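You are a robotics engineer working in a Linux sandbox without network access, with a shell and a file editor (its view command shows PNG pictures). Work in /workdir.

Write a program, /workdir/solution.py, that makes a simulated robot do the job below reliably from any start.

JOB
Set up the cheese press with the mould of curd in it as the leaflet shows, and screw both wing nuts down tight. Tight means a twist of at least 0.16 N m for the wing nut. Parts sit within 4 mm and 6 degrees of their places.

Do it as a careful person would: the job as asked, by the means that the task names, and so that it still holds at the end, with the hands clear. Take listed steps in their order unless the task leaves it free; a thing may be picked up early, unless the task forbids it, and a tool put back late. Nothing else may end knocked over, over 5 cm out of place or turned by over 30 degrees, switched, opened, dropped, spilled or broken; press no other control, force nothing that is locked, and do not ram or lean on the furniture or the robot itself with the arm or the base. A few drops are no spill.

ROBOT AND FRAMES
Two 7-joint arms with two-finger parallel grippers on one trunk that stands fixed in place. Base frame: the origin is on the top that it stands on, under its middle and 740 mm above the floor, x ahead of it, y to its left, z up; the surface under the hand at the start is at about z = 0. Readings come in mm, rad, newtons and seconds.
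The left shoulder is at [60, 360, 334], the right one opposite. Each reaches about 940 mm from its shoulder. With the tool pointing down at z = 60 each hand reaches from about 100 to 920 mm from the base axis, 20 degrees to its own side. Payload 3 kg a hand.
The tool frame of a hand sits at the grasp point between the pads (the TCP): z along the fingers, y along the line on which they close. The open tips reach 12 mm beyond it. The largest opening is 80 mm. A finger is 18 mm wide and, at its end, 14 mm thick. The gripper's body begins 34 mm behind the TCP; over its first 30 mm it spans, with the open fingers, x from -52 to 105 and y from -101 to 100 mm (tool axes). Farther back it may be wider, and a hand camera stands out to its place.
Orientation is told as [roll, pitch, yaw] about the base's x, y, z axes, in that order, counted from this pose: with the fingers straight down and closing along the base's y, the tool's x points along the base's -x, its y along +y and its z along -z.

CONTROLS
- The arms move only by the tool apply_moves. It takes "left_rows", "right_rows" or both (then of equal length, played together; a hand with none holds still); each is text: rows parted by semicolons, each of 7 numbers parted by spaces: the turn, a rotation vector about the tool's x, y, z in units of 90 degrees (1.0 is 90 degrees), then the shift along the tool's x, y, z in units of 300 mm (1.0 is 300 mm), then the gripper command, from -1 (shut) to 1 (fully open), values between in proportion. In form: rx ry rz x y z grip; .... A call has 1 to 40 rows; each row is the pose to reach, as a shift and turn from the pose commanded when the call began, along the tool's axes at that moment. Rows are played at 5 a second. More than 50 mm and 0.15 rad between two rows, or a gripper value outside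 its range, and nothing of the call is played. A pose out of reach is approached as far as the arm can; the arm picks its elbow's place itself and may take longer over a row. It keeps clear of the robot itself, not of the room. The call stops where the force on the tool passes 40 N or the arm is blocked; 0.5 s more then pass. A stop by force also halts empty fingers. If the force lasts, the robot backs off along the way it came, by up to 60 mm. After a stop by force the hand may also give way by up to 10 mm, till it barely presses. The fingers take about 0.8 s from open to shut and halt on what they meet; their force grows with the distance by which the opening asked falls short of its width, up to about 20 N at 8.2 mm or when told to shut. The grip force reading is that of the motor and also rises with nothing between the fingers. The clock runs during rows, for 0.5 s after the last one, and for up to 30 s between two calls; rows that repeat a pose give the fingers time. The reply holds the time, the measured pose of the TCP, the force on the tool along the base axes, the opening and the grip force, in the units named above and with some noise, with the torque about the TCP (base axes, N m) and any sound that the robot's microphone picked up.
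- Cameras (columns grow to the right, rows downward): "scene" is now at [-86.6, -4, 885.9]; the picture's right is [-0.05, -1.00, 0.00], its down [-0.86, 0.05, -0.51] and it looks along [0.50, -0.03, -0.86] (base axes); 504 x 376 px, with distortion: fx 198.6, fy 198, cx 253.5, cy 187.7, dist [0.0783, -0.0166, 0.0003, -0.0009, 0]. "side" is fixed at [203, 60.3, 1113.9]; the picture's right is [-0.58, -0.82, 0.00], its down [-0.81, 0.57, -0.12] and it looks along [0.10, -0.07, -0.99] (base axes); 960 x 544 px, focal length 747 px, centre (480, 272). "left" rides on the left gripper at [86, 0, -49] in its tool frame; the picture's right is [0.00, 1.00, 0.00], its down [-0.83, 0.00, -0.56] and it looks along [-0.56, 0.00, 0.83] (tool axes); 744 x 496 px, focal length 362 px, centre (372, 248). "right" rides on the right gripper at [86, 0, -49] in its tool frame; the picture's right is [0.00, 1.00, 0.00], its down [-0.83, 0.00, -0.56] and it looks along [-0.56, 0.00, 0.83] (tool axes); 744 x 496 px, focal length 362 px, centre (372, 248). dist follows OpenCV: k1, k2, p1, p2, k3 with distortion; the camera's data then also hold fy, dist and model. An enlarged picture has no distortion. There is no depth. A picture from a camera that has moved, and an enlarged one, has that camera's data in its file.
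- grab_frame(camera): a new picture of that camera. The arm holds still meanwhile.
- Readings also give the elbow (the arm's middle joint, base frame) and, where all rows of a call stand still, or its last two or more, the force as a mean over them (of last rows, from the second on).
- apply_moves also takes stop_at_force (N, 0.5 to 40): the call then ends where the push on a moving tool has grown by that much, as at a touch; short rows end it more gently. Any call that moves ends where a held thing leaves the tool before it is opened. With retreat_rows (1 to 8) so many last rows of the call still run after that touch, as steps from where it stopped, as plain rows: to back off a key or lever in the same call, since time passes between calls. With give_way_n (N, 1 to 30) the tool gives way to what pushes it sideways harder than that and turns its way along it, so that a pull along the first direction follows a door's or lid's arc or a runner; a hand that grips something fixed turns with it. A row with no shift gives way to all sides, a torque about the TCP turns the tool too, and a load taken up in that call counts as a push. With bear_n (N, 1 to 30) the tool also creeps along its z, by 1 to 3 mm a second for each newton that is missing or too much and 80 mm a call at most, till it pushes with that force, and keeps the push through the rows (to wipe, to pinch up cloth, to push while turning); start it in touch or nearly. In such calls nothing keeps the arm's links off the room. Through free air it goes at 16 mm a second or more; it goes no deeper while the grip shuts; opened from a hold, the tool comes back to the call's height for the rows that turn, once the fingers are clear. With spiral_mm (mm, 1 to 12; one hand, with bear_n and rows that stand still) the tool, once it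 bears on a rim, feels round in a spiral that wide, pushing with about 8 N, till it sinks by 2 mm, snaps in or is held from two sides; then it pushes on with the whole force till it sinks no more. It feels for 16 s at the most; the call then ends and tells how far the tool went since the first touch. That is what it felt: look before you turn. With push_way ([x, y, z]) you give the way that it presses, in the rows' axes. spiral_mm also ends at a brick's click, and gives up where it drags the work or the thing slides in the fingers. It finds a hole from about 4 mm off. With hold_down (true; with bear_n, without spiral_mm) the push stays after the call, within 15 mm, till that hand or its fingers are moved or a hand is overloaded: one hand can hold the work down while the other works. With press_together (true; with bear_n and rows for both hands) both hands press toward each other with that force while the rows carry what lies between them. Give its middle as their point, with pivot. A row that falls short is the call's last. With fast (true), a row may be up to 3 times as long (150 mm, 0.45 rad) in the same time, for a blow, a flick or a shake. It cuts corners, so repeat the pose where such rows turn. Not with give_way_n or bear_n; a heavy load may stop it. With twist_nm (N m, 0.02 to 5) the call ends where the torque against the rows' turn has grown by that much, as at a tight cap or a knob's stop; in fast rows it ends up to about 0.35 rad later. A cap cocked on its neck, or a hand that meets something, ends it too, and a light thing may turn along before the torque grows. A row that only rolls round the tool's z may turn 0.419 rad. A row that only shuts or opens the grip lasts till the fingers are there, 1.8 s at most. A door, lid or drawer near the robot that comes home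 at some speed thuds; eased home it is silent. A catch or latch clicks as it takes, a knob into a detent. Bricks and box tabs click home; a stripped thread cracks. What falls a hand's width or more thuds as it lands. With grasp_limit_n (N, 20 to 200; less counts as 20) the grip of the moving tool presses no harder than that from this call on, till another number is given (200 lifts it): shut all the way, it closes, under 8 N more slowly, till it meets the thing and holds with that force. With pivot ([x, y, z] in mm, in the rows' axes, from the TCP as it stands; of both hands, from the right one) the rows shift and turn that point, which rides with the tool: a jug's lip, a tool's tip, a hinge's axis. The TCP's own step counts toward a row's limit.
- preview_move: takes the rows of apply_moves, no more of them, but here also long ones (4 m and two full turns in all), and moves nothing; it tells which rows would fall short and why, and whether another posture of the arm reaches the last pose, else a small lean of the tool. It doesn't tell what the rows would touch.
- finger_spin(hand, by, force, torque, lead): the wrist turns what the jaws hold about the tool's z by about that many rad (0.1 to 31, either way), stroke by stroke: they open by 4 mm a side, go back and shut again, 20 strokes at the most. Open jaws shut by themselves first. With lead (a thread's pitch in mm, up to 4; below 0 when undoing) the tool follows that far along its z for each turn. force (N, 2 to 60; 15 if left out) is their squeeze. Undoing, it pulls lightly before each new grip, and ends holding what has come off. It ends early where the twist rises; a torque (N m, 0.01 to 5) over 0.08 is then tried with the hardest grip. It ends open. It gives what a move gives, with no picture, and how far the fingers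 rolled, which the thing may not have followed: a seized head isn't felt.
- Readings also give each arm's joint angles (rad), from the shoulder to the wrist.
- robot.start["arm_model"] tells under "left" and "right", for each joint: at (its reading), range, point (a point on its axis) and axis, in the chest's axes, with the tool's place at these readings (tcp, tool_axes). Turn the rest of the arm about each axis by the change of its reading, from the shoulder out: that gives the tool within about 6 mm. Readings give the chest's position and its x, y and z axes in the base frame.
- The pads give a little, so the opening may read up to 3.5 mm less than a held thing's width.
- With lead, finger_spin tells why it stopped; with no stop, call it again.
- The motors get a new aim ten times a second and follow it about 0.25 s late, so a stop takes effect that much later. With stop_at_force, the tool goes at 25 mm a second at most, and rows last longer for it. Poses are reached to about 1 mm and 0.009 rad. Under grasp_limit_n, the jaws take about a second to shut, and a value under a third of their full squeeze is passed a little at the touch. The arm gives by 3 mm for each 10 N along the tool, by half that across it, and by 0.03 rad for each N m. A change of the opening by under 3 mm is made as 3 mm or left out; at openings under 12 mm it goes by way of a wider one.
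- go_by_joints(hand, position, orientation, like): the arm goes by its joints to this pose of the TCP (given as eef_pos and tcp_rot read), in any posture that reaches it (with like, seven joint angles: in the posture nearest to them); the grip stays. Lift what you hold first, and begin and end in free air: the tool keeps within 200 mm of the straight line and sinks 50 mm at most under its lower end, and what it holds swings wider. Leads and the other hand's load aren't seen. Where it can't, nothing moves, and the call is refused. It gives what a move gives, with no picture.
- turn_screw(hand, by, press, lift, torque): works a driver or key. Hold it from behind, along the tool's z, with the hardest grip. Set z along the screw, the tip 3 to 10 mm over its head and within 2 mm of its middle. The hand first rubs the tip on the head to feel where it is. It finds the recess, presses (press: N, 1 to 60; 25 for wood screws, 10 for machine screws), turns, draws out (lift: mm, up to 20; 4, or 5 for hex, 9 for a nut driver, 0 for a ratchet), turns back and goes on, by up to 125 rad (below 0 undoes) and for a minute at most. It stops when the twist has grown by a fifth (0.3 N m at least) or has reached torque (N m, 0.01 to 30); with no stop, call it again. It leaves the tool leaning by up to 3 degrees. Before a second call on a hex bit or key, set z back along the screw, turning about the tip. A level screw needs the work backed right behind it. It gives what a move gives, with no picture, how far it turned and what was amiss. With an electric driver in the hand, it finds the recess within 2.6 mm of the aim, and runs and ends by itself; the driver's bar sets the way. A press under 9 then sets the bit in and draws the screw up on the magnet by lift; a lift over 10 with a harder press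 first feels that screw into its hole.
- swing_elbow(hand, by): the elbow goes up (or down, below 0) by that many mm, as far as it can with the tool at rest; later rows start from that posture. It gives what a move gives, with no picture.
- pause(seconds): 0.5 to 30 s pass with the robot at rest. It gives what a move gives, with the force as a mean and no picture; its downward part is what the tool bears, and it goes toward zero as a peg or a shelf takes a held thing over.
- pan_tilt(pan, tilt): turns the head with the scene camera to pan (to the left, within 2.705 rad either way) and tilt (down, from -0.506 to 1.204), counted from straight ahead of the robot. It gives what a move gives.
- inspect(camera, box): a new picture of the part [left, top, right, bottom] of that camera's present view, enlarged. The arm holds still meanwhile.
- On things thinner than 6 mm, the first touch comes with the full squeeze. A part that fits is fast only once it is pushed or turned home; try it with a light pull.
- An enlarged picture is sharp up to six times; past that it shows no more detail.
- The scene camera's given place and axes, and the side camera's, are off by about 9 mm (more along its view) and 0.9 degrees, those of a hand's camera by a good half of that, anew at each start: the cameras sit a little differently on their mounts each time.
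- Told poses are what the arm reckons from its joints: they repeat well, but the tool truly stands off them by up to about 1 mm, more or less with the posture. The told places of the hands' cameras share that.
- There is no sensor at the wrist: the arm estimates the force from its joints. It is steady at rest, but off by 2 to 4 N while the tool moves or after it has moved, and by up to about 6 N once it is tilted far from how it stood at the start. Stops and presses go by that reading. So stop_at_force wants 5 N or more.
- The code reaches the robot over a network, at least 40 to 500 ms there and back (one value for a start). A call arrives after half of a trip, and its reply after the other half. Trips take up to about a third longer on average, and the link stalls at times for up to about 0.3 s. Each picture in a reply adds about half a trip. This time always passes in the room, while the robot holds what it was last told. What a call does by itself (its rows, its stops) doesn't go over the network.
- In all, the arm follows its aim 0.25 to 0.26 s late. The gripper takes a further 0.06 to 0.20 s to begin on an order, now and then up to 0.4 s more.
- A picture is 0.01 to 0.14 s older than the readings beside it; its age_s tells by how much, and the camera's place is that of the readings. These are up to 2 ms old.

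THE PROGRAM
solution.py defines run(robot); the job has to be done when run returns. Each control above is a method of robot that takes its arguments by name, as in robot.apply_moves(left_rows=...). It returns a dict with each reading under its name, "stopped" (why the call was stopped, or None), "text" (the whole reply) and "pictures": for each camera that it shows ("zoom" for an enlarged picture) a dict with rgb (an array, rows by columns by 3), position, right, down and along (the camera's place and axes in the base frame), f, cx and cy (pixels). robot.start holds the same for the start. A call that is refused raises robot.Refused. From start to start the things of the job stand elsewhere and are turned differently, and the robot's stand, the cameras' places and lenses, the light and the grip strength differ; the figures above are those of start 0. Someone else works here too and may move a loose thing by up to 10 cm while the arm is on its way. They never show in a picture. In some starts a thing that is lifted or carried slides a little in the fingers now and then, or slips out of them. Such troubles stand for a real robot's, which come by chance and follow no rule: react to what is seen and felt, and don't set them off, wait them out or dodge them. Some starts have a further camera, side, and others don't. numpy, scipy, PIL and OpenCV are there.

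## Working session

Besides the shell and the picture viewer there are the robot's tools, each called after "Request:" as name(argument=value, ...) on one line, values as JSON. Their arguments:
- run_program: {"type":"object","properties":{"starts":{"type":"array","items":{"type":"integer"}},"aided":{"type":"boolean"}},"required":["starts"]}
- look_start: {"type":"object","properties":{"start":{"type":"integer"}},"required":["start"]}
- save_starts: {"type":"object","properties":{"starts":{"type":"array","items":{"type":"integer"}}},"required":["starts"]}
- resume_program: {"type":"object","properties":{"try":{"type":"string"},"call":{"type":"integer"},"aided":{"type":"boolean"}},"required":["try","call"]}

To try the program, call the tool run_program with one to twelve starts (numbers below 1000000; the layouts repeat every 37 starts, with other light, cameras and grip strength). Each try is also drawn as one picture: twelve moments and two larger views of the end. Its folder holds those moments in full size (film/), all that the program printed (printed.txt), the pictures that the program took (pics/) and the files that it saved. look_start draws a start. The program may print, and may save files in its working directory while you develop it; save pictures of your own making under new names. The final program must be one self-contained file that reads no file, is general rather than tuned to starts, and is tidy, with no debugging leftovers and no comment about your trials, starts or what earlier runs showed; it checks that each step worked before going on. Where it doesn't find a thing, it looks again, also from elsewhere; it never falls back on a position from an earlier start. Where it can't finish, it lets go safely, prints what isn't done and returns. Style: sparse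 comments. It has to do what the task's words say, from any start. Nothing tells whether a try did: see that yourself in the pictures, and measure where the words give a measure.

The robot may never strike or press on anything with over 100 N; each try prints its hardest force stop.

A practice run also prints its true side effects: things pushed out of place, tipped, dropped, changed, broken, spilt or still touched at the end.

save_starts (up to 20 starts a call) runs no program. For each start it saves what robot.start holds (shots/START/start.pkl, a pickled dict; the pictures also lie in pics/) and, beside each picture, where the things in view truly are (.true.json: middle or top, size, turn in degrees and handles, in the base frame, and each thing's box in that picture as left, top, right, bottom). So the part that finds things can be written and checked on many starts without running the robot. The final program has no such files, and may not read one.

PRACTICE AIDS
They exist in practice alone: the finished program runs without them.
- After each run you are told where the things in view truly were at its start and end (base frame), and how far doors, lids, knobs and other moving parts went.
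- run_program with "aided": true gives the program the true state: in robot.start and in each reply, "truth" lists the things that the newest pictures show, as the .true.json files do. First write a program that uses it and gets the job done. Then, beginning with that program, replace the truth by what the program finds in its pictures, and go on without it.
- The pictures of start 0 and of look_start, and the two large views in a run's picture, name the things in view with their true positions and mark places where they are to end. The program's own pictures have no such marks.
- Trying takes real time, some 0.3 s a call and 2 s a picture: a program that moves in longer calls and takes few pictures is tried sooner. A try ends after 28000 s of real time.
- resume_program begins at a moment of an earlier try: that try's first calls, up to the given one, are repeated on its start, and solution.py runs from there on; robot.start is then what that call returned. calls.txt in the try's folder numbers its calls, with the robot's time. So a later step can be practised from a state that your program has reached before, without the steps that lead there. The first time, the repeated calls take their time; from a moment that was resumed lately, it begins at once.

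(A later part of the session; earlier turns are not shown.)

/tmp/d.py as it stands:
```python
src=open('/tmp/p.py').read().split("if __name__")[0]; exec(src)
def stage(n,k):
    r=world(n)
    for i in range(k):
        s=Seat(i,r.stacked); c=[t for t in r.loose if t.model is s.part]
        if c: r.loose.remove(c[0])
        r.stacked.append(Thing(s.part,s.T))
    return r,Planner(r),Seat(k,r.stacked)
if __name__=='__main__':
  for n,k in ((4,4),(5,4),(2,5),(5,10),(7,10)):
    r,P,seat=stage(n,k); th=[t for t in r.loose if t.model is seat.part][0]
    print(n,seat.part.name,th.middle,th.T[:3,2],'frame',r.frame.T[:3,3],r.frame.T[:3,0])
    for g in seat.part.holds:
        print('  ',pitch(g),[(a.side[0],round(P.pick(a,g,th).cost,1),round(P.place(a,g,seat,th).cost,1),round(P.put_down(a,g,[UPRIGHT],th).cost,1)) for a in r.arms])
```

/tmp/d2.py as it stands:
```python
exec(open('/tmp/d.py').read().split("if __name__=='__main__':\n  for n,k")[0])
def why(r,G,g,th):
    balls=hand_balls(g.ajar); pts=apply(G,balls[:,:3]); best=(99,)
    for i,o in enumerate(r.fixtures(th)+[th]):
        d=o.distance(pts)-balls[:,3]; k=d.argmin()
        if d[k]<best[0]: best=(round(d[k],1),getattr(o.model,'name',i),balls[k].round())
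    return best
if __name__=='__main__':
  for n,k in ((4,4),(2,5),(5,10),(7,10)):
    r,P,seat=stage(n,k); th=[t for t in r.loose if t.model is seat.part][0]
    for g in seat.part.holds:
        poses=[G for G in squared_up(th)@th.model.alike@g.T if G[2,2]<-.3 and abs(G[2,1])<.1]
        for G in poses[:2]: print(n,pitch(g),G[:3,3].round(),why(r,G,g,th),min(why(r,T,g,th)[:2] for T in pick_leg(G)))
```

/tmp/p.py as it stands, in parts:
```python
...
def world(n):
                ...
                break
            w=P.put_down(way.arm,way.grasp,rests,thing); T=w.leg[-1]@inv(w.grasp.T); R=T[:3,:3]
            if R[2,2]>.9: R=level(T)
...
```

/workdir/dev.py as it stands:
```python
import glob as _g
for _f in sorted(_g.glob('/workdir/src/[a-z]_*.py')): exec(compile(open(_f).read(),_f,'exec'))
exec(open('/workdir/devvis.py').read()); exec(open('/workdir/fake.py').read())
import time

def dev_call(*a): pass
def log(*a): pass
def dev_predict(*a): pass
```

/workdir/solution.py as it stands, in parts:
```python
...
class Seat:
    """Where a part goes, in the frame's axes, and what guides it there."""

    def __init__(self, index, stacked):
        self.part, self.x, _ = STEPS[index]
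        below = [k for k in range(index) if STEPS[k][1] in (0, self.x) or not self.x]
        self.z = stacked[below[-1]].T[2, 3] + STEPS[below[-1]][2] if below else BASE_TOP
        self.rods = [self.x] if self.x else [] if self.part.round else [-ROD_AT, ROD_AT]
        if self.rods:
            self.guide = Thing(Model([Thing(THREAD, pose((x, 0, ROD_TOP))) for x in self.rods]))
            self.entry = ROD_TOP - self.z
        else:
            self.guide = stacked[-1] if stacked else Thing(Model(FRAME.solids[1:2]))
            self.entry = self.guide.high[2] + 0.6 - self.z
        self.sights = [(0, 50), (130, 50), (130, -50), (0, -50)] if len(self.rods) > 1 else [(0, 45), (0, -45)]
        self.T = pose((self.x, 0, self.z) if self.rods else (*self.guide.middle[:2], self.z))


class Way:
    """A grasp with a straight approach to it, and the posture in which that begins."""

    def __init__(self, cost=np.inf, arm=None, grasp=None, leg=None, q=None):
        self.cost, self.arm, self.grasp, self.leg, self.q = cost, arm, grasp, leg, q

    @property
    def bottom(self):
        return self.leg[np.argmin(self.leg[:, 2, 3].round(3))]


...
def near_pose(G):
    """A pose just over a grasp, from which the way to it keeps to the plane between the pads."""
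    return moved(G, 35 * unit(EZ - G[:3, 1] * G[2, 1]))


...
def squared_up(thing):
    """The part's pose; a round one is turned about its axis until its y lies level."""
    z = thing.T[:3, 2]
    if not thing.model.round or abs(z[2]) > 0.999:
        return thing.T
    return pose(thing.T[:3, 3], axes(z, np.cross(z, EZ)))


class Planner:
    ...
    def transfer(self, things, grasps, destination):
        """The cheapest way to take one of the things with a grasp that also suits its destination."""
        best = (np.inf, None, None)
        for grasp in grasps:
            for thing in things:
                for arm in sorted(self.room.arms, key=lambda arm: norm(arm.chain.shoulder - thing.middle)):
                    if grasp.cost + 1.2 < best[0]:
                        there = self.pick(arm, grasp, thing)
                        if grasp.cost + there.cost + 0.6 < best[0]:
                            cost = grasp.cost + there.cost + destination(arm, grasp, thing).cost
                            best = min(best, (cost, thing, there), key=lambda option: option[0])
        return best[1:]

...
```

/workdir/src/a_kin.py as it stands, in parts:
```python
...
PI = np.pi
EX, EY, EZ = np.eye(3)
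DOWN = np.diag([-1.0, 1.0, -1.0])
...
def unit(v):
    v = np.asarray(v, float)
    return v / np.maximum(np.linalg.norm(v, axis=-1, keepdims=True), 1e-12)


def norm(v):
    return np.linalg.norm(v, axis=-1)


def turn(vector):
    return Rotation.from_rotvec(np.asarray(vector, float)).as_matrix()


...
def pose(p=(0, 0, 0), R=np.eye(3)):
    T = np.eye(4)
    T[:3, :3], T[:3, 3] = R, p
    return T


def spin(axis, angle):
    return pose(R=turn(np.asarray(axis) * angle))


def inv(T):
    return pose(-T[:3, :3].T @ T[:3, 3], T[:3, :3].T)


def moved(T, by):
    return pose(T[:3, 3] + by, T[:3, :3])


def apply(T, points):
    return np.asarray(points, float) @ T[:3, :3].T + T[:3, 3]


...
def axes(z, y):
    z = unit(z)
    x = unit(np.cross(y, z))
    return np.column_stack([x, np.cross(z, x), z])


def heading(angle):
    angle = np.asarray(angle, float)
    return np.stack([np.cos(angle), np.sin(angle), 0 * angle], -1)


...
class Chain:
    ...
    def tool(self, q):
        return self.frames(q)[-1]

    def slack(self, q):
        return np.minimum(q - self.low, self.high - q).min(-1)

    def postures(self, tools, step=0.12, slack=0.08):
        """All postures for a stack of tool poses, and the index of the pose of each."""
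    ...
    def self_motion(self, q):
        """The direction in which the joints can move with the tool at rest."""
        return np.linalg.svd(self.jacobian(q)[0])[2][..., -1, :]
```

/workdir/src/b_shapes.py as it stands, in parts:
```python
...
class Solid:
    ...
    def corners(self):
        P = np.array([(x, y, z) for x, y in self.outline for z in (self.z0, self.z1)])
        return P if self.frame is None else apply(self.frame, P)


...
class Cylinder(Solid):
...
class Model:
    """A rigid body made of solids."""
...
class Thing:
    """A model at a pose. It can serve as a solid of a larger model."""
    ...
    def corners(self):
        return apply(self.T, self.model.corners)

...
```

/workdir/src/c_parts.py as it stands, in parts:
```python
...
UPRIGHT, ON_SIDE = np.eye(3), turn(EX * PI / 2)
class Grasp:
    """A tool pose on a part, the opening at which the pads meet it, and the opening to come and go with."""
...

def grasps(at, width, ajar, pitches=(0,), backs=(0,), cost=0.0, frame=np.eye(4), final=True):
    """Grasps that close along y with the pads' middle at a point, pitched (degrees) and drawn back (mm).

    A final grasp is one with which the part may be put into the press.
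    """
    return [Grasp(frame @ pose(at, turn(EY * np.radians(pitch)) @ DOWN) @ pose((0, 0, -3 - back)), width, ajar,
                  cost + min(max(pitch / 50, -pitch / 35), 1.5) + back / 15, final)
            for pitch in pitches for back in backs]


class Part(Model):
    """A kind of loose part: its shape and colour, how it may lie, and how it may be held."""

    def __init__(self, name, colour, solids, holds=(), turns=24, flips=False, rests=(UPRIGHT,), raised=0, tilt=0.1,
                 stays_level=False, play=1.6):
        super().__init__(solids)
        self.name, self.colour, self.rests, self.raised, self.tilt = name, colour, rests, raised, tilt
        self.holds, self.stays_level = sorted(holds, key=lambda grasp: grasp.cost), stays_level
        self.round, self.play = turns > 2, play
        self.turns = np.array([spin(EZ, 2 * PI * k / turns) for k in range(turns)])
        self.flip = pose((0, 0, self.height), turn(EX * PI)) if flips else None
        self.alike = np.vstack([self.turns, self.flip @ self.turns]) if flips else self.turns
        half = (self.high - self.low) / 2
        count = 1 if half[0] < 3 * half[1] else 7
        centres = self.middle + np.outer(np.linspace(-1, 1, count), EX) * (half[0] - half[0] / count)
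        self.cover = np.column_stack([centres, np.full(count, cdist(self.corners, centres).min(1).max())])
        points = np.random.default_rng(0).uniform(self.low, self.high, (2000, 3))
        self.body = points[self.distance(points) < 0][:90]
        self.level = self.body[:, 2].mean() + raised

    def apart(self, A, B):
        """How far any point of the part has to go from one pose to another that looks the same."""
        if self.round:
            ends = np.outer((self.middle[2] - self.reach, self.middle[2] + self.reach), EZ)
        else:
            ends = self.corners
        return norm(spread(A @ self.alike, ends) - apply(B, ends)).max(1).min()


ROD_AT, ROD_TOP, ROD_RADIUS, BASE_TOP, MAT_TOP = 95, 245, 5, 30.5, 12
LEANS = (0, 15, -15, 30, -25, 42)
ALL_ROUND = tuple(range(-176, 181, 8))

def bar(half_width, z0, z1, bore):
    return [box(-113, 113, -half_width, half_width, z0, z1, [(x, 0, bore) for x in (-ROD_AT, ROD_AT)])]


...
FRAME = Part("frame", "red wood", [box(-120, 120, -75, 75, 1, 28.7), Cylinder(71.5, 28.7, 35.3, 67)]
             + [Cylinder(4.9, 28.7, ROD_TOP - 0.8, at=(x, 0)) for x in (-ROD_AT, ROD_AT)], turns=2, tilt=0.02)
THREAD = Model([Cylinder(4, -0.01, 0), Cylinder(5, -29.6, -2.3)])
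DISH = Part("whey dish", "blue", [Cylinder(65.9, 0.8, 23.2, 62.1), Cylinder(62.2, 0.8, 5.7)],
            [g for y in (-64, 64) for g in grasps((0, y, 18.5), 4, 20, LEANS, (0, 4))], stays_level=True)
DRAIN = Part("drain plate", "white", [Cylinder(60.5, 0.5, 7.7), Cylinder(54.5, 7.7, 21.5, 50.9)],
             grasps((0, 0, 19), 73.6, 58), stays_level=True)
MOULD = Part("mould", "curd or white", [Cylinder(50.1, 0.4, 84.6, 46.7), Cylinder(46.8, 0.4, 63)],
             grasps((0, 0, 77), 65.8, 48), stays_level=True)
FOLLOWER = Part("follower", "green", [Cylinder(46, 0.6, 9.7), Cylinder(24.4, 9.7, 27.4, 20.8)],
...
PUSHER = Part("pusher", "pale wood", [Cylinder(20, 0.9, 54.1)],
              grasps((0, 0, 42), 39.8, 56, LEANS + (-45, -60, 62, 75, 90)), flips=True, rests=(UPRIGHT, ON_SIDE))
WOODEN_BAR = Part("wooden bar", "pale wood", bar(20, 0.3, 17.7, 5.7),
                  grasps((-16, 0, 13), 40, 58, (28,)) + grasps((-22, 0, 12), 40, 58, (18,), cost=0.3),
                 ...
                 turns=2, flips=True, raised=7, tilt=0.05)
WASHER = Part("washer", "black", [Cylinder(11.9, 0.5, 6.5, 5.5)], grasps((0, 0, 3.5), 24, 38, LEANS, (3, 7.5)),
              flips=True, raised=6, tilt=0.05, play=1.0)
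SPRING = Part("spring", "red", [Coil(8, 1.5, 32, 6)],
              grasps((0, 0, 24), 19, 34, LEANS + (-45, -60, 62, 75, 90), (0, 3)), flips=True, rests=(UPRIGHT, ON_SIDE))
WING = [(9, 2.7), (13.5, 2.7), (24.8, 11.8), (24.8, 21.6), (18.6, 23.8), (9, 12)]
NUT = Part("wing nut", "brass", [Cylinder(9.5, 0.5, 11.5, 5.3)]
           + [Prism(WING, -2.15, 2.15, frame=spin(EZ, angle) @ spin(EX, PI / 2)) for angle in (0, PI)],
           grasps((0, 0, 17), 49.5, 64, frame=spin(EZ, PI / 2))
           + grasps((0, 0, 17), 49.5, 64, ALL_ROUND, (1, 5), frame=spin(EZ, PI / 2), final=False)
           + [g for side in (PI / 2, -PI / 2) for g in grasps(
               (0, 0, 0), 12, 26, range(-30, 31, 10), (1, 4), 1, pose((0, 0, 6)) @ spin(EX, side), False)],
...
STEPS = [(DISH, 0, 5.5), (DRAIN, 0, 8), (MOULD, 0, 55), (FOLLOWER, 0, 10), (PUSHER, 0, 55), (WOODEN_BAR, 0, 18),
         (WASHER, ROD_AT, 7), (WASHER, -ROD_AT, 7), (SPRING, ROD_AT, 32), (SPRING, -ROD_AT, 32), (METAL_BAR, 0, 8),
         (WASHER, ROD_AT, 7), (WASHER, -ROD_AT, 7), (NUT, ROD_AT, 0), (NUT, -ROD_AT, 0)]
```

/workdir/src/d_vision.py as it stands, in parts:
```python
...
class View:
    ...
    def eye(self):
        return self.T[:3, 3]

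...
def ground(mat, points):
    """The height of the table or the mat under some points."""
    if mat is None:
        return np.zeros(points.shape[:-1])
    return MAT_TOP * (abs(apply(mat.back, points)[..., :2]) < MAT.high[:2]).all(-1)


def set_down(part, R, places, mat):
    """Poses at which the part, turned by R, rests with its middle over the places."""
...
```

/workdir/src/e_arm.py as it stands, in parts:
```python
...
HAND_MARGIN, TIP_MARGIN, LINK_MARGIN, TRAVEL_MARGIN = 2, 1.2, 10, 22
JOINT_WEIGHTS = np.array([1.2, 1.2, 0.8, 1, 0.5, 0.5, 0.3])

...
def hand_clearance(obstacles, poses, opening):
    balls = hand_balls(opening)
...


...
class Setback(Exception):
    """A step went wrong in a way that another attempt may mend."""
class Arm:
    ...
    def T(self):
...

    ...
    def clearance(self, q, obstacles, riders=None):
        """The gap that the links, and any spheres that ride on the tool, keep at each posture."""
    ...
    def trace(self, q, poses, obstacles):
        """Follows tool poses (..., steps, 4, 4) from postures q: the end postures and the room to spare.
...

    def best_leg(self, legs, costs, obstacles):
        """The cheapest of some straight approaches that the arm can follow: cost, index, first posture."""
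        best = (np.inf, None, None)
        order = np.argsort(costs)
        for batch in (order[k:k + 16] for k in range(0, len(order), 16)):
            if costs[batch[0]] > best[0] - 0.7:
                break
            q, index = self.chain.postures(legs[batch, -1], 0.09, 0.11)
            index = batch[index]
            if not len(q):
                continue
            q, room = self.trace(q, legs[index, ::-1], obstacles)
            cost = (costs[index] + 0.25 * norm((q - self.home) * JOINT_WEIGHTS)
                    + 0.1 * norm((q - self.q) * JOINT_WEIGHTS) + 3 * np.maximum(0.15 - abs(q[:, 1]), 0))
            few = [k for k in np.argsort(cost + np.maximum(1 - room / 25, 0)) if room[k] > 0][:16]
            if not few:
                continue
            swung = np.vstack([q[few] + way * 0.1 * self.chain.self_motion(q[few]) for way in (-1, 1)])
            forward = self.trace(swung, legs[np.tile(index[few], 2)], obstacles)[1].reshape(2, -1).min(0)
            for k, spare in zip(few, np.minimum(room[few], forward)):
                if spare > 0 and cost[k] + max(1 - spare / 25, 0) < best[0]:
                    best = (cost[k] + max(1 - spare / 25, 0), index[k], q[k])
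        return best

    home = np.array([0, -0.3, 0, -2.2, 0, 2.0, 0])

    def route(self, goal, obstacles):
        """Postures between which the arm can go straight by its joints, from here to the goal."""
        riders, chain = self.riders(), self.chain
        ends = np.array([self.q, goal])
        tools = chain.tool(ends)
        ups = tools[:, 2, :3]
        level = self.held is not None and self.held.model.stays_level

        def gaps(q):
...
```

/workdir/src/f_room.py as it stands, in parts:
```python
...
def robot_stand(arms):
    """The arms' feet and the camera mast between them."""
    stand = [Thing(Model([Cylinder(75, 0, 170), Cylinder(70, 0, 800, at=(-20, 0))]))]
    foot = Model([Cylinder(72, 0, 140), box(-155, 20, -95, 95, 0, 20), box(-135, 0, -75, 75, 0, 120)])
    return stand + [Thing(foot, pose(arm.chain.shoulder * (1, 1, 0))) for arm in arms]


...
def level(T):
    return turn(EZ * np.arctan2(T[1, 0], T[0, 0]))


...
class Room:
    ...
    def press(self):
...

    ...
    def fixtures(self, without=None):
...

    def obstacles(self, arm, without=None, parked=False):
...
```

View /tmp/m.png

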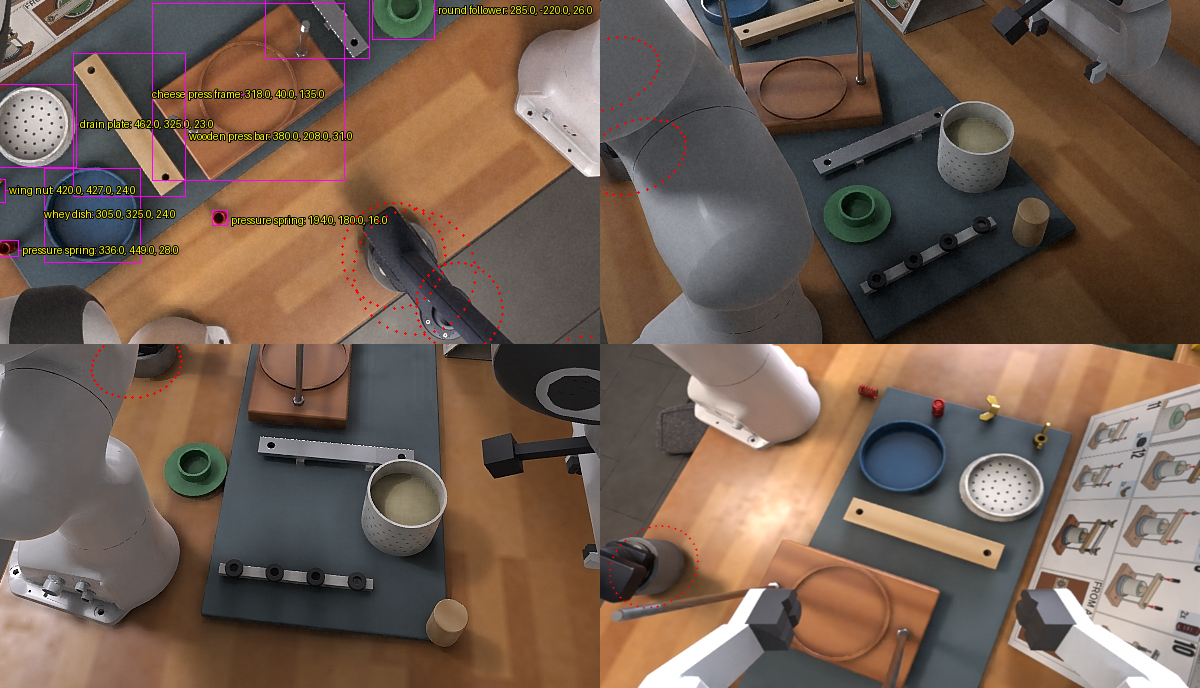

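```bash
cd /workdir && cp -r src /tmp/src_bak1 && cat > src/g_plan.py <<'E'


# ---------------------------------------------------------------- planning

class Seat:
    """Where a part goes, in the frame's axes, and what guides it there."""

    def __init__(self, index, stacked):
        self.part, self.x, _ = STEPS[index]
        below = [k for k in range(index) if STEPS[k][1] in (0, self.x) or not self.x]
        self.z = stacked[below[-1]].T[2, 3] + STEPS[below[-1]][2] if below else BASE_TOP
        self.rods = [self.x] if self.x else [] if self.part.round else [-ROD_AT, ROD_AT]
        if self.rods:
            self.marks = [Thing(THREAD, pose((x, 0, ROD_TOP))) for x in self.rods]
            self.guide = Thing(Model(self.marks))
            self.entry = ROD_TOP - self.z
        else:
            self.guide = stacked[-1] if stacked else Thing(Model(FRAME.solids[1:2]))
            self.marks = [self.guide]
            self.entry = self.guide.high[2] + 0.6 - self.z
        self.T = pose((self.x, 0, self.z) if self.rods else (*self.guide.middle[:2], self.z))


class Way:
    """A grasp with a straight approach to it, and the posture in which that begins."""

    def __init__(self, cost=np.inf, arm=None, grasp=None, leg=None, q=None):
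        self.cost, self.arm, self.grasp, self.leg, self.q = cost, arm, grasp, leg, q

    @property
    def bottom(self):
        return self.leg[np.argmin(self.leg[:, 2, 3].round(3))]


def hops(stops, count):
    return [a + (b - a) * k / count for a, b in zip(stops, stops[1:]) for k in range(count)]


def near_pose(G):
    """A pose just over a grasp, from which the way to it keeps to the plane between the pads."""
    return moved(G, 35 * unit(EZ - G[:3, 1] * G[2, 1]))


def pick_leg(G, rise=0):
    """The way to a grasp, straight down from a height or else partly along the tool."""
    near = near_pose(G)
    return hops([moved(near, EZ * rise if rise else 45 * unit(EZ - G[:3, 2])), near], 3) + hops([near, G], 2) + [G]


def sights(top, mark, mount):
    """Two poses to either side of a tool pose, from which the camera has a mark well in view."""
    camera, across = top @ mount, top[:3, 1]
    ahead, sight = np.cross(across, EZ), mark - camera[:3, 3]
    slopes = np.tan(np.clip(np.arctan2(camera[:3, 2] @ ahead, -camera[2, 2]) + np.array([-0.3, 0.2]), -1, 1))
    shift = sight @ ahead - np.clip(sight @ ahead, *-sight[2] * slopes)
    return [moved(top, ahead * shift + across * y) for y in (46, -46)]


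def place_leg(G, height, marks, mount):
    """Two poses to look at each mark from, the pose over the seat, and the way down; three poses make each hop."""
    top = moved(G, EZ * height)
    stops = [T for k, mark in enumerate(marks) for T in sights(top, mark, mount)[::1 - 2 * k]]
    return hops(stops + [top], 3) + hops([top, G], 7) + [G]


def squared_up(thing):
    """The part's pose; a round one is turned about its axis until its y lies level."""
    z = thing.T[:3, 2]
    if not thing.model.round or abs(z[2]) > 0.999:
        return thing.T
    return pose(thing.T[:3, 3], axes(z, np.cross(z, EZ)))


def grasp_poses(thing, grasp):
    """The tool poses, pointing more or less down, that give a grasp on a thing; and their costs."""
    G = squared_up(thing) @ thing.model.alike @ grasp.T
    G = G[(G[:, 2, 2] < -0.3) & (abs(G[:, 2, 1]) < 0.45)]
    return G, 1.5 * (1 + G[:, 2, 2]) + 2 * abs(G[:, 2, 1]) + 0.4 * np.maximum(-G[:, 2, 0], 0)


class Planner:
    def __init__(self, room):
        self.room = room

    def choose(self, arm, grasp, poses, costs, legs_to, near, without):
        """The best way to one of some tool poses on which the hand keeps clear of the near things."""
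        if not len(poses):
            return Way()
        spare = hand_clearance(near, np.array(poses), grasp.ajar)
        options = [(leg, costs[k] + 0.2 * rank, spare[k])
                   for k in np.flatnonzero(spare > 0) for rank, leg in enumerate(legs_to(poses[k]))]
        if not options:
            return Way()
        legs, costs, spare = (np.array(column) for column in zip(*options))
        spare = np.minimum(spare, hand_clearance(near, legs[:, :-1], grasp.ajar).min(1))
        legs, costs = legs[spare > 0], (costs + 0.4 * np.maximum(1 - spare / 6, 0))[spare > 0]
        cost, index, q = arm.best_leg(legs, costs, self.room.obstacles(arm, without, parked=True))
        return Way() if q is None else Way(cost, arm, grasp, legs[index], q)

    def pick(self, arm, grasp, thing, without):
        room = self.room
        inside = (abs(apply(room.frame.back, thing.middle)[:2]) < FRAME.high[:2]).all()
        rises = [max(room.frame.high[2] - thing.low[2], 55)] if inside else [0, 50]
        return self.choose(arm, grasp, *grasp_poses(thing, grasp), lambda G: [pick_leg(G, rise) for rise in rises],
                           room.fixtures(without) + [thing], without)

    def place(self, arm, grasp, seat, without=None):
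        part, frame = seat.part, self.room.frame.T
        drops = (0, 8, 16, 24, 32) if part is WASHER else (seat.entry,) if part is NUT else (0,)
        options = list(itertools.product(drops, DISH.turns if part is NUT else part.turns))
        poses = [frame @ moved(seat.T, EZ * drop) @ S @ grasp.T for drop, S in options]
        marks = [apply(frame, mark.middle) for mark in seat.marks]

        def legs_to(G):
            leg = place_leg(G, frame[2, 3] + ROD_TOP + 28 - (G @ inv(grasp.T))[2, 3], marks, arm.camera.mount)
            return [leg + [G @ spin(EZ, angle) for angle in np.linspace(0, PI + 0.2, 9)[1:] if part is NUT]]

        return self.choose(arm, grasp, poses, [drop / 20 * (part is WASHER) for drop, _ in options], legs_to,
                           self.room.fixtures(without), without)

    def put_down(self, arm, grasp, stopovers, without=None):
        """The best way to one of some resting poses; a wing nut may be let go leaning."""
        poses, costs = [], []
        for thing, cost in stopovers:
            part = thing.model
            for lean in (0, 0.2, -0.2, 0.4, -0.4) if part is NUT and thing.T[2, 2] > 0.9 else (0,):
                R = turn(thing.T[:3, :3] @ grasp.T[:3, 1] * lean) @ thing.T[:3, :3]
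                leaning = Thing(part, set_down(part, R, thing.middle[None], self.room.mat)[0])
                for G, own in zip(*grasp_poses(leaning, grasp)):
                    if abs(G[2, 1]) < 0.05:
                        poses.append(G)
                        costs.append(cost + own + 3 * abs(lean))
        return self.choose(arm, grasp, poses, costs, lambda G: [pick_leg(G)], self.room.fixtures(without), without)

    def stopovers(self, part, rests, near):
        """Resting poses on free, flat ground, and their costs."""
        room, radius = self.room, min(part.reach, 65)
        things = room.things() + room.stand + room.furniture[1:2] + room.furniture[3:]
        spots = np.mgrid[270:531:20, -600:601:20, 0:1].reshape(3, -1).T.astype(float)
        rim = ground(room.mat, spots[:, None] + heading(np.arange(8) * PI / 4) * (radius + 25))
        spots[:, 2] = rim.max(1) + 3
        reach = np.min([abs(norm((spots - arm.chain.shoulder)[:, :2]) - 430) for arm in room.arms], 0)
        spare = clearance(things, spots[:, None], radius, 120)
        cost = (120 - spare + 0.4 * reach + 0.05 * norm(spots - near) + 3 * (MAT_TOP - rim.min(1))) / 100
        cost[(spare < 15) | (np.ptp(rim, axis=1) > 0)] = np.inf
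        found = []
        for _ in range(6):
            best = np.argmin(cost)
            for rest in rests if np.isfinite(cost[best]) else []:
                for yaw in range(1 if rest is UPRIGHT and part.round else 6 if rest is UPRIGHT or part.flip is not None else 12):
                    thing = Thing(part, set_down(part, turn(EZ * yaw * PI / 6) @ rest, spots[best][None], room.mat)[0])
                    if (clearance(things, apply(thing.T, part.cover[:, :3])[None], part.cover[:, 3]) > 0
                            and np.ptp(ground(room.mat, thing.corners())) == 0):
                        found.append((thing, cost[best]))
            cost[norm(spots - spots[best]) < 130] = np.inf
        return found

    def transfer(self, things, destination, without, enough=0):
        """The cheapest way to take one of the things with a grasp that also suits its destination."""
        best = (np.inf, None, None)
        for grasp, thing in itertools.product(things[0].model.holds, things):
            for arm in sorted(self.room.arms, key=lambda arm: norm(arm.chain.shoulder - thing.middle)):
                if enough < best[0] > grasp.cost + 1.5 and destination.may_suit(arm, grasp):
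                    there = self.pick(arm, grasp, thing, without or thing)
                    if grasp.cost + there.cost + 0.5 < best[0]:
                        cost = grasp.cost + there.cost + destination.cost(arm, grasp)
                        best = min(best, (cost, thing, there), key=lambda option: option[0])
        return best

    def destinations(self, things, seat):
        """The seat; then stopovers from which it can be reached; then those from which these can."""
        part, without = seat.part, things[0] if len(things) == 1 else None
        found = [Destination(lambda arm, grasp: self.place(arm, grasp, seat, without))]
        yield found[0]
        for rests in [[UPRIGHT]] + [[ON_SIDE]] * (len(part.rests) > 1):
            good = []
            for thing, cost in self.stopovers(part, rests, things[0].middle):
                for goal in found if len(good) < 14 else []:
                    onward = self.transfer([thing], goal, without, enough=20)[0]
                    if np.isfinite(onward):
                        good.append((thing, cost + onward / 3))
                        break
            found.append(Destination(lambda arm, grasp, good=good: self.put_down(arm, grasp, good, without), good))
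            yield found[-1]

    def next_move(self, things, seat):
        """Which part to take and how; and the stopovers for it, unless it can go straight into the press."""
        for destination in self.destinations(things, seat):
            _, thing, way = self.transfer(things, destination, None)
            if thing:
                return thing, way, destination.stopovers
        raise Setback(f"no arm can take the {seat.part.name} where it lies")


class Destination:
    """The seat or a set of stopovers, with the cost of getting there for each arm and grasp."""

    def __init__(self, way, stopovers=None):
        self.way, self.stopovers, self.known = way, stopovers, {}

    def may_suit(self, arm, grasp):
        return (grasp.final or self.stopovers is not None) and self.known.get((arm, grasp), 0) < np.inf

    def cost(self, arm, grasp):
        if (arm, grasp) not in self.known:
            self.known[arm, grasp] = self.way(arm, grasp).cost
        return self.known[arm, grasp]
E
python3 - <<'E'
def sub(f,a,b,n=1):
    s=open(f).read(); assert a in s,(f,a); open(f,'w').write(s.replace(a,b,n))
def cut(f,a,b,new):
    s=open(f).read(); i=s.index(a); j=s.index(b,i); open(f,'w').write(s[:i]+new+s[j:])
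cut('src/e_arm.py',"    def best_leg","    home =",'''    def best_leg(self, legs, costs, obstacles):
        """The cheapest of some straight approaches that the arm can follow: cost, index, first posture."""
        best = (np.inf, None, None)
        order = np.argsort(costs)
        for batch in (order[k:k + 16] for k in range(0, len(order), 16)):
            if costs[batch[0]] > best[0] - 0.6:
                break
            ends, index = self.chain.postures(legs[batch, -1], 0.09, 0.11)
            if not len(ends):
                continue
            index, room = batch[index], np.minimum(self.clearance(ends, obstacles), (self.chain.slack(ends) - 0.1) * 150)
            ranked = np.argsort(costs[index] + self.strain(ends, room))
            ranked = ranked[room[ranked] > 0]
            for few in (ranked[k:k + size] for k, size in ((0, 40), (40, 160), (200, 600))):
                if not len(few) or best[0] < np.inf and few[0] != ranked[0]:
                    break
                q, spare = self.trace(ends[few], legs[index[few], ::-1], obstacles)
                kept = [k for k in np.argsort(costs[index[few]] + self.strain(q, spare)) if spare[k] > 0][:20]
                if kept:
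                    q, chosen = q[kept], index[few][kept]
                    swung = np.vstack([q + way * 0.08 * self.chain.self_motion(q) for way in (-1, 1)])
                    forward = self.trace(swung, legs[np.tile(chosen, 2)], obstacles)[1].reshape(2, -1).min(0)
                    cost = np.where(forward > 0, costs[chosen] + self.strain(q, np.minimum(spare[kept], forward)), np.inf)
                    if cost.min() < best[0]:
                        best = (cost.min(), chosen[cost.argmin()], q[cost.argmin()])
        return best

    def strain(self, q, room):
        """The cost of postures that are odd, far off, near the shoulder's singularity or short of room."""
        return (0.25 * norm((q - HOME) * JOINT_WEIGHTS) + 0.1 * norm((q - self.q) * JOINT_WEIGHTS)
                + 3 * np.maximum(0.15 - abs(q[:, 1]), 0) + np.clip(1 - room / 25, 0, 2))

''')
sub('src/e_arm.py',"    home = np.array([0, -0.3, 0, -2.2, 0, 2.0, 0])\n\n","")
sub('src/e_arm.py',"JOINT_WEIGHTS = ","HOME = np.array([0, -0.3, 0, -2.2, 0, 2.0, 0])\nJOINT_WEIGHTS = ")
sub('src/f_room.py',"Cylinder(75, 0, 170), Cylinder(70, 0, 800, at=(-20, 0))","Cylinder(62, 0, 170), Cylinder(60, 0, 800, at=(-10, 0))")
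f='src/c_parts.py'
cut(f,"def grasps(","class Part",'''def grasps(at, width, ajar, pitches=(0,), backs=(0,), cost=0.0, frame=np.eye(4), final=True):
    """Grasps that close along y with the pads' middle at a point, pitched (degrees) and drawn back (mm).

    A final grasp is one with which the part may be put into the press.
    """
    return [Grasp(frame @ pose(at, turn(EY * np.radians(pitch)) @ DOWN) @ pose((0, 0, -3 - back)), width, ajar,
                  cost + min(max(pitch / 50, -pitch / 35), 1.2) + back / 15, final and -30 < pitch < 66)
            for pitch in pitches for back in backs]


def end_grasps(length, ajar, backs):
    """Grasps that close along the axis of a part that lies on its side."""
    frame = pose((0, 0, length / 2)) @ spin(EX, PI / 2)
    return grasps((0, 0, 0), length, ajar, (0,), backs, 1, frame, False)


''')
sub(f,"LEANS = (0, 15, -15, 30, -25, 42)\nALL_ROUND = tuple(range(-176, 181, 8))","LEANS = (0, 15, -15, 30, -25, 42, 51, 60)\nSTEEP = (-40, -50, -60, 70, 80, 90)")
sub(f,"grasps((0, 0, 19), 73.6, 58)","grasps((0, 0, 19), 73.6, 58) + grasps((0, 0, 19), 73.6, 58, LEANS[1:6], (2,), 0.5)")
sub(f,"grasps((0, 0, 77), 65.8, 48)","grasps((0, 0, 77), 65.8, 48) + grasps((0, 0, 78), 65.8, 48, LEANS[1:6], (1,), 0.5)")
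sub(f,"grasps((0, 0, 42), 39.8, 56, LEANS + (-45, -60, 62, 75, 90)), flips=True, rests=(UPRIGHT, ON_SIDE))","grasps((0, 0, 42), 39.8, 56, LEANS + STEEP, (0, 7)) + end_grasps(55, 70, (0,)),\n              flips=True, rests=(UPRIGHT, ON_SIDE))")
cut(f,"WOODEN_BAR =","WASHER =",'''BAR_HOLDS = [(-16, 28, 0), (-22, 16, 0.4), (-30, 4, 0.8), (-36, 28, 0.5), (-44, 14, 1), (-50, 0, 1.5), (-32, -10, 1),
             (-10, 40, 0.2), (-56, 28, 1.5)]
WOODEN_BAR = Part("wooden bar", "pale wood", bar(20, 0.3, 17.7, 5.7),
                  [g for x, pitch, cost in BAR_HOLDS for g in grasps((x, 0, 13), 40, 54, (pitch,), cost=cost)]
                  + grasps((0, 0, 13), 40, 54, LEANS[:4], final=False),
                  turns=2, flips=True, raised=7, tilt=0.05)
METAL_BAR = Part("metal bar", "steel", bar(14.1, 0.4, 7.6, 5.9),
                 [g for x, pitch, cost in BAR_HOLDS for g in grasps((x + 5, 0, 4), 28, 42, (pitch,), (2, 9), cost)]
                 + grasps((0, 0, 4), 28, 42, LEANS[:4], (7,), final=False),
                 turns=2, flips=True, raised=7, tilt=0.05)
''')
sub(f,"grasps((0, 0, 24), 19, 34, LEANS + (-45, -60, 62, 75, 90), (0, 3)), flips=True, rests=(UPRIGHT, ON_SIDE))","grasps((0, 0, 24), 19, 34, LEANS + STEEP, (0, 4)) + end_grasps(32, 46, (2, 5)),\n              flips=True, rests=(UPRIGHT, ON_SIDE))")
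sub(f,"grasps((0, 0, 17), 49.5, 64, ALL_ROUND, (1, 5), frame=spin(EZ, PI / 2), final=False)","grasps((0, 0, 17), 49.5, 64, range(-170, 181, 10), (2, 6), frame=spin(EZ, PI / 2), final=False)\n           + grasps((0, 0, 7), 18.5, 34, LEANS, (4,), 0.5, final=False)")
sub('/tmp/p.py',"w=P.put_down(way.arm,way.grasp,rests,thing); T=w.leg[-1]@inv(w.grasp.T); R=T[:3,:3]","w=P.put_down(way.arm,way.grasp,rests,thing); T=w.leg[-1]@inv(w.grasp.T); R=T[:3,:3].copy(); T[2,2]=np.clip(T[2,2],-1,1)")
E
(OMP_NUM_THREADS=1 timeout 560 python3 /tmp/p.py 1 2 3 4 5 6 > /tmp/p1.out 2>&1 &  OMP_NUM_THREADS=1 timeout 560 python3 /tmp/p.py 7 9 11 12 13 17 > /tmp/p2.out 2>&1; wait); cat /tmp/p1.out /tmp/p2.out
```

```text
1  | whey r0.9p0>0.5 | drai l1.0p0>0.9 | moul r0.7p0>0.4 | foll l0.9p0>0.8 | push l0.6p0>0.3 | wood l0.6p28>0.4 | wash r0.6p30>0.9d8 | wash r0.8p30>0.9d8 | spri l0.9p30>0.4 | spri FAIL@[197. 439.  10.] | meta r0.8p28>0.5 | wash l1.0p0>0.4d0 | wash l1.1p15>0.6d0 | wing l0.4p0>0.3 | wing l1.3p70~23 l0.4p0>0.9 25
2  | whey r0.9p0>0.5 | drai r1.3p0>0.5 | moul r0.7p0>0.4 | foll l1.0p0>0.7 | push l0.7p0>0.3 | wood l0.6p28>0.3 | wash r0.6p30>0.9d8 | wash r0.8p30>0.9d8 | spri l1.0p30>0.3 | spri l0.9p30>0.3 | meta r0.8p28>0.4 | wash l1.0p0>0.4d0 | wash l1.1p15>0.6d0 | wing FAIL@[427. 470.  11.] | wing FAIL@[500. 475.  12.] 30
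3  | whey r0.8p15>0.8 | drai r1.1p0>1.7 | moul l0.9p0>1.1 | foll l1.2p15~0 l0.6p0>1.2 | push r0.7p0>0.6 | wood l1.1p28>0.8 | wash r0.8p30>0.8d8 | wash r1.0p30>0.9d8 | spri l1.5p15>0.6 | spri FAIL@[310. 440.  10.] | meta r1.1p28>0.7 | wash l1.2p30>0.7d0 | wash l1.7p42>0.8d0 | wing l0.9p0>0.7 | wing l1.5p60~11 l0.8p0>0.5 34
4  | whey r0.9p0>0.5 | drai r1.3p0>0.6 | moul r0.7p0>0.4 | foll l0.7p0>0.9 | push r1.2p60>0.9 | wood l0.7p28>0.5 | wash r0.6p30>0.9d8 | wash l0.8p0>1.5d24 | spri l0.8p30>0.3 | spri l1.9p15>0.5 | meta r0.8p28>0.5 | wash l1.0p15>0.8d-0 | wash l1.1p15>0.5d-0 | wing l1.1p0>1.4 | wing l1.0p70~23 l0.5p0>0.3 24
5  | whey r0.9p0>0.6 | drai l1.0p0>0.8 | moul r0.7p0>1.5 | foll l1.3p0>1.3 | push r1.2p60>0.7 | wood l0.6p28>0.3 | wash r0.6p30>0.9d8 | wash r0.8p30>0.8d8 | spri r0.7p15>0.5 | spri l0.7p15>0.8 | meta FAIL@[ 380. -128.   26.] | wash l1.0p0>0.5d0 | wash l1.1p15>0.8d0 | wing l1.1p0>0.6 | wing l1.2p60~11 l0.5p0>0.9 24
6  | whey l1.0p30>0.9 | drai l1.0p0>1.4 | moul r0.5p0>0.4 | foll l0.7p0>1.4 | push r1.2p60>0.7 | wood l1.3p28>0.4 | wash r0.6p30>0.9d8 | wash l0.9p30>0.7d8 | spri FAIL@[193. 282.  10.] | spri FAIL@[309. 587.  10.] | meta r0.9p28>0.8 | wash l0.7p0>0.5d0 | wash r0.9p0>0.7d0 | wing l0.9p70~23 l0.8p0>0.4 | wing l1.0p70~23 l0.8p0>1.4 34
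7  | whey r0.9p15>0.9 | drai r1.1p0>1.9 | moul l0.8p0>0.8 | foll l1.6p0>1.2 | push r1.4p60>0.5 | wood l1.1p28>0.8 | wash r0.8p30>0.8d8 | wash l1.1p30>0.8d8 | spri r1.3p30>0.3 | spri r1.4p30>0.4 | meta r1.1p28>0.7 | wash l1.3p15>0.8d0 | wash l1.6p42>0.8d0 | wing l0.9p0>0.8 | wing l2.0p60~11 l0.9p0>0.8 29
9  | whey r0.6p0>1.3 | drai r1.1p0>1.0 | moul r1.1p0>0.8 | foll l1.4p0>1.1 | push r0.9p0>0.6 | wood l0.8p28>0.3 | wash r0.8p30>0.9d8 | wash r1.0p30>0.9d8 | spri r0.8p30>0.4 | spri FAIL@[265. 433.  10.] | meta FAIL@[ 330. -178.   26.] | wash l1.4p30>0.6d0 | wash l1.4p42>0.5d0 | wing l0.9p0>0.6 | wing FAIL@[367. 417.  10.] 31
11  | whey r0.9p15>0.8 | drai l0.7p0>0.4 | moul r0.6p15>0.6 | foll r1.9p-15~0 l0.5p0>0.8 | push r1.0p15>0.6 | wood l0.6p28>0.5 | wash r0.6p30>0.8d8 | wash r0.6p30>1.1d8 | spri l0.6p0>0.7 | spri l1.0p15>0.7 | meta r1.0p28>0.3 | wash r1.2p15>0.4d0 | wash r1.1p42>0.6d0 | wing l1.7p-50~23 l0.4p0>0.5 | wing l0.6p0~90 l1.1p-50~23 l0.8p0>1.4 30
12  | whey r0.7p15>0.9 | drai FAIL@[412. 175.  23.] | moul r0.5p0>1.3 | foll r2.5p42~0 r0.4p0>1.6 | push r0.7p15>0.5 | wood l0.9p28>0.9 | wash r0.6p30>0.8d8 | wash r1.0p30>0.8d8 | spri r0.8p30>0.3 | spri r0.7p0>0.7 | meta r1.3p28>0.7 | wash r1.3p30>0.7d0 | wash r1.5p42>0.7d0 | wing l0.8p0>0.4 | wing r0.7p0>0.7 23
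13  | whey r0.7p15>0.8 | drai r0.9p0>1.3 | moul r0.8p0>0.7 | foll l2.7p42~0 l0.5p0>0.7 | push r1.3p60>0.4 | wood l0.9p28>1.0 | wash r0.6p30>0.7d8 | wash r0.6p30>0.8d8 | spri r0.7p15>0.6 | spri r1.2p30>0.3 | meta r1.2p28>0.6 | wash r1.2p30>0.6d0 | wash r1.4p30>0.7d0 | wing l0.8p0>0.6 | wing FAIL@[380. 321.  11.] 26
17  | whey l1.3p42>0.5 | drai l1.1p0>1.5 | moul r0.8p0>0.4 | foll l0.8p0>1.5 | push r0.5p0>0.4 | wood l1.3p28>0.6 | wash r0.6p30>0.9d8 | wash l0.9p30>0.7d8 | spri l0.9p30>0.3 | spri l2.7p51>0.2 | meta r0.7p16>0.8 | wash l0.7p0>0.6d0 | wash l0.7p15>0.8d8 | wing l0.4p0>0.4 | wing l1.2p60~11 l0.9p0>1.6 29
```

```bash
cd /workdir && cat > /tmp/d3.py <<'E'
exec(open('/tmp/d2.py').read().split("if __name__=='__main__':\n  for n,k")[0])
def diag(n,k,at=None,show=6):
    r,P,seat=stage(n,k); c=[t for t in world(n).loose if t.model is seat.part]
    th=c[0] if at is None else min(c,key=lambda t:norm(t.middle[:2]-at)); r.loose=[t for t in r.loose if t.model is not seat.part]+c
    print('==',n,seat.part.name,th.middle,'z',th.T[:3,2],'x',th.T[:3,0],'mat',r.mat.T[:2,3]); rows=[]
    for g in seat.part.holds:
        for G,c in zip(*grasp_poses(th,g)):
            w=why(r,G,g,th); rows.append((w[0],pitch(g),g.width,G,g,w))
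    rows.sort(key=lambda x:-x[0]); free=[x for x in rows if x[0]>0]; print(' free',len(free),'of',len(rows))
    for _,p,wd,G,g,w in rows[:show]: print('  ',p,wd,G[:3,2].round(2),w[:2],w[2][:3])
    ok=[(pitch(g),g.width,a.side[0],round(P.pick(a,g,th,th).cost,1)) for g in {x[4] for x in free} for a in r.arms]
    print(' picks',sorted(x for x in ok if x[3]<99)[:14])
    return r,P,seat,th
if __name__=='__main__':
    diag(1,8,(197,439),3); diag(3,8,(310,440),3); diag(6,8,(193,282),3); diag(2,13,(427,470),3); diag(2,13,(500,475),3); diag(9,13,(367,417),3); diag(13,13,(380,321),3); diag(5,10); diag(9,10)
    r,P,seat,th=diag(12,1,show=0); print(r.frame.T[:3,3],[(pitch(g),a.side[0],P.place(a,g,seat,th).cost) for g in DRAIN.holds for a in r.arms])
E
OMP_NUM_THREADS=1 python3 /tmp/d3.py 2>&1 | sed 's/np.float64//g'
```

```text
== 1 spring [197. 439.  10.] z [-0.07  -0.998  0.   ] x [-0. -0. -1.] mat [380.  40.]
 free 6 of 168
   0 32 [-0.  0. -1.] ((4.8), 3) [ 4. 23. 12.]
   0 32 [ 0. -0. -1.] ((3.6), 1) [ 90.   0. -56.]
   0 32 [-0.26  0.02 -0.97] ((2.6), 3) [-9. 37. 12.]
 picks []
== 3 spring [310. 440.  10.] z [ 1.    -0.017  0.   ] x [ 0. -0. -1.] mat [330. -10.]
 free 10 of 168
   0 32 [-0. -0. -1.] ((4.8), 3) [ 4. 23. 12.]
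   0 32 [ 0.  0. -1.] ((4.8), 3) [ 4. 37. 12.]
   0 32 [-0.   -0.26 -0.97] ((2.6), 3) [ 9. 23. 12.]
 picks [(0, 32, 'l', (1.4)), (0, 32, 'l', (1.6))]
== 6 spring [193. 282.  10.] z [-0.017 -1.     0.   ] x [-0. -0. -1.] mat [380. 140.]
 free 3 of 168
   0 32 [-0.  0. -1.] ((4.8), 3) [ 4. 23. 12.]
   0 32 [-0.26  0.   -0.97] ((2.6), 3) [-9. 37. 12.]
   0 32 [-0.  0. -1.] ((1.8), 3) [ 4. 23. 12.]
 picks []
== 2 wing nut [427. 470.  11.] z [-0.988 -0.156  0.   ] x [ 0.146 -0.921 -0.362] mat [380.  40.]
 free 0 of 88
   0 12 [-0.06  0.36 -0.93] ((-2.6), 5) [ 9. 27.  8.]
   0 12 [-0.06  0.36 -0.93] ((-2.6), 5) [ -9. -27.   8.]
   0 12 [-0.08  0.51 -0.86] ((-2.6), 5) [ -9. -27.   3.]
 picks []
== 2 wing nut [500. 475.  12.] z [0. 0. 1.] x [ 0.961 -0.276  0.   ] mat [380.  40.]
 free 0 of 78
   0 18.5 [ 0.  0. -1.] ((-11.4), 5) [ -9. -26.  12.]
   51 18.5 [ 0.75 -0.21 -0.63] ((-11.4), 5) [-4. 26. 12.]
   30 18.5 [ 0.48 -0.14 -0.87] ((-11.5), 5) [-4. 31. 12.]
 picks []
== 9 wing nut [367. 417.  10.] z [ 0.292 -0.956  0.   ] x [ 0.892  0.273 -0.362] mat [330. -10.]
 free 0 of 88
   0 12 [-0.02 -0.01 -1.  ] ((-8.4), 5) [ 9. 27. 12.]
   0 12 [-0.02 -0.01 -1.  ] ((-8.4), 5) [ -9. -27.  12.]
   0 12 [ 0.15  0.04 -0.99] ((-9.5), 5) [-9. 22. 12.]
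 picks []
== 13 wing nut [380. 321.  11.] z [-0.899 -0.438  0.   ] x [ 0.409 -0.838 -0.362] mat [ 380. -110.]
 free 0 of 88
   0 12 [-0.16  0.33 -0.93] ((-5.7), 5) [ 9. 27.  8.]
   0 12 [-0.16  0.33 -0.93] ((-5.7), 5) [ -9. -27.   8.]
   0 12 [ 0.07 -0.14 -0.99] ((-5.8), 5) [ 9. 22. 12.]
 picks []
== 5 metal bar [ 380. -128.   26.] z [0. 0. 1.] x [1. 0. 0.] mat [380.  40.]
 free 5 of 44
   16 28 [-0.28  0.   -0.96] ((2.5), 'frame') [  0.  33. -13.]
   28 28 [-0.47  0.   -0.88] ((1.9), 'frame') [  0.  78. -80.]
   0 28 [ 0.  0. -1.] ((1.9), 'wooden bar') [ -13.  -70. -120.]
   0 28 [ 0.  0. -1.] ((0.4), 'frame') [-9. 35. -2.]
   0 28 [ 0.  0. -1.] ((0.4), 'frame') [  9. -35.  -2.]
   28 28 [-0.47  0.   -0.88] ((-0.3), 'frame') [  0.  33. -13.]
 picks []
== 9 metal bar [ 330. -178.   26.] z [0. 0. 1.] x [1. 0. 0.] mat [330. -10.]
 free 9 of 44
   4 28 [-0.07  0.   -1.  ] ((5.7), 'metal bar') [-9. 21. 12.]
   16 28 [-0.28  0.   -0.96] ((4.4), 'frame') [  0.  33. -13.]
   14 28 [-0.24  0.   -0.97] ((3.8), 9) [ 0. 21. 12.]
   28 28 [-0.47  0.   -0.88] ((3.4), 'frame') [  0.  78. -80.]
   14 28 [ 0.24 -0.   -0.97] ((2.7), 'frame') [  0. -82. -54.]
   16 28 [-0.28  0.   -0.96] ((1.9), 'frame') [  0.  33. -13.]
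 picks []
== 12 drain plate [412. 175.  23.] z [0. 0. 1.] x [ 0. -1.  0.] mat [ 330. -110.]
 free 67 of 144
 picks [(-15, 73.6, 'l', (1.0)), (-15, 73.6, 'r', (1.0)), (0, 73.6, 'l', (1.1)), (0, 73.6, 'r', (0.9)), (15, 73.6, 'l', (0.7)), (15, 73.6, 'r', (1.0))]
[ 268.  -110.    12.4] [(0, 'l', inf), (0, 'r', inf), (15, 'l', inf), (15, 'r', inf), (-15, 'l', inf), (-15, 'r', inf), (30, 'l', (1.7531943299509678)), (30, 'r', (1.2304311803336)), (-25, 'l', inf), (-25, 'r', (1.812451570044199)), (42, 'l', inf), (42, 'r', inf)]
```

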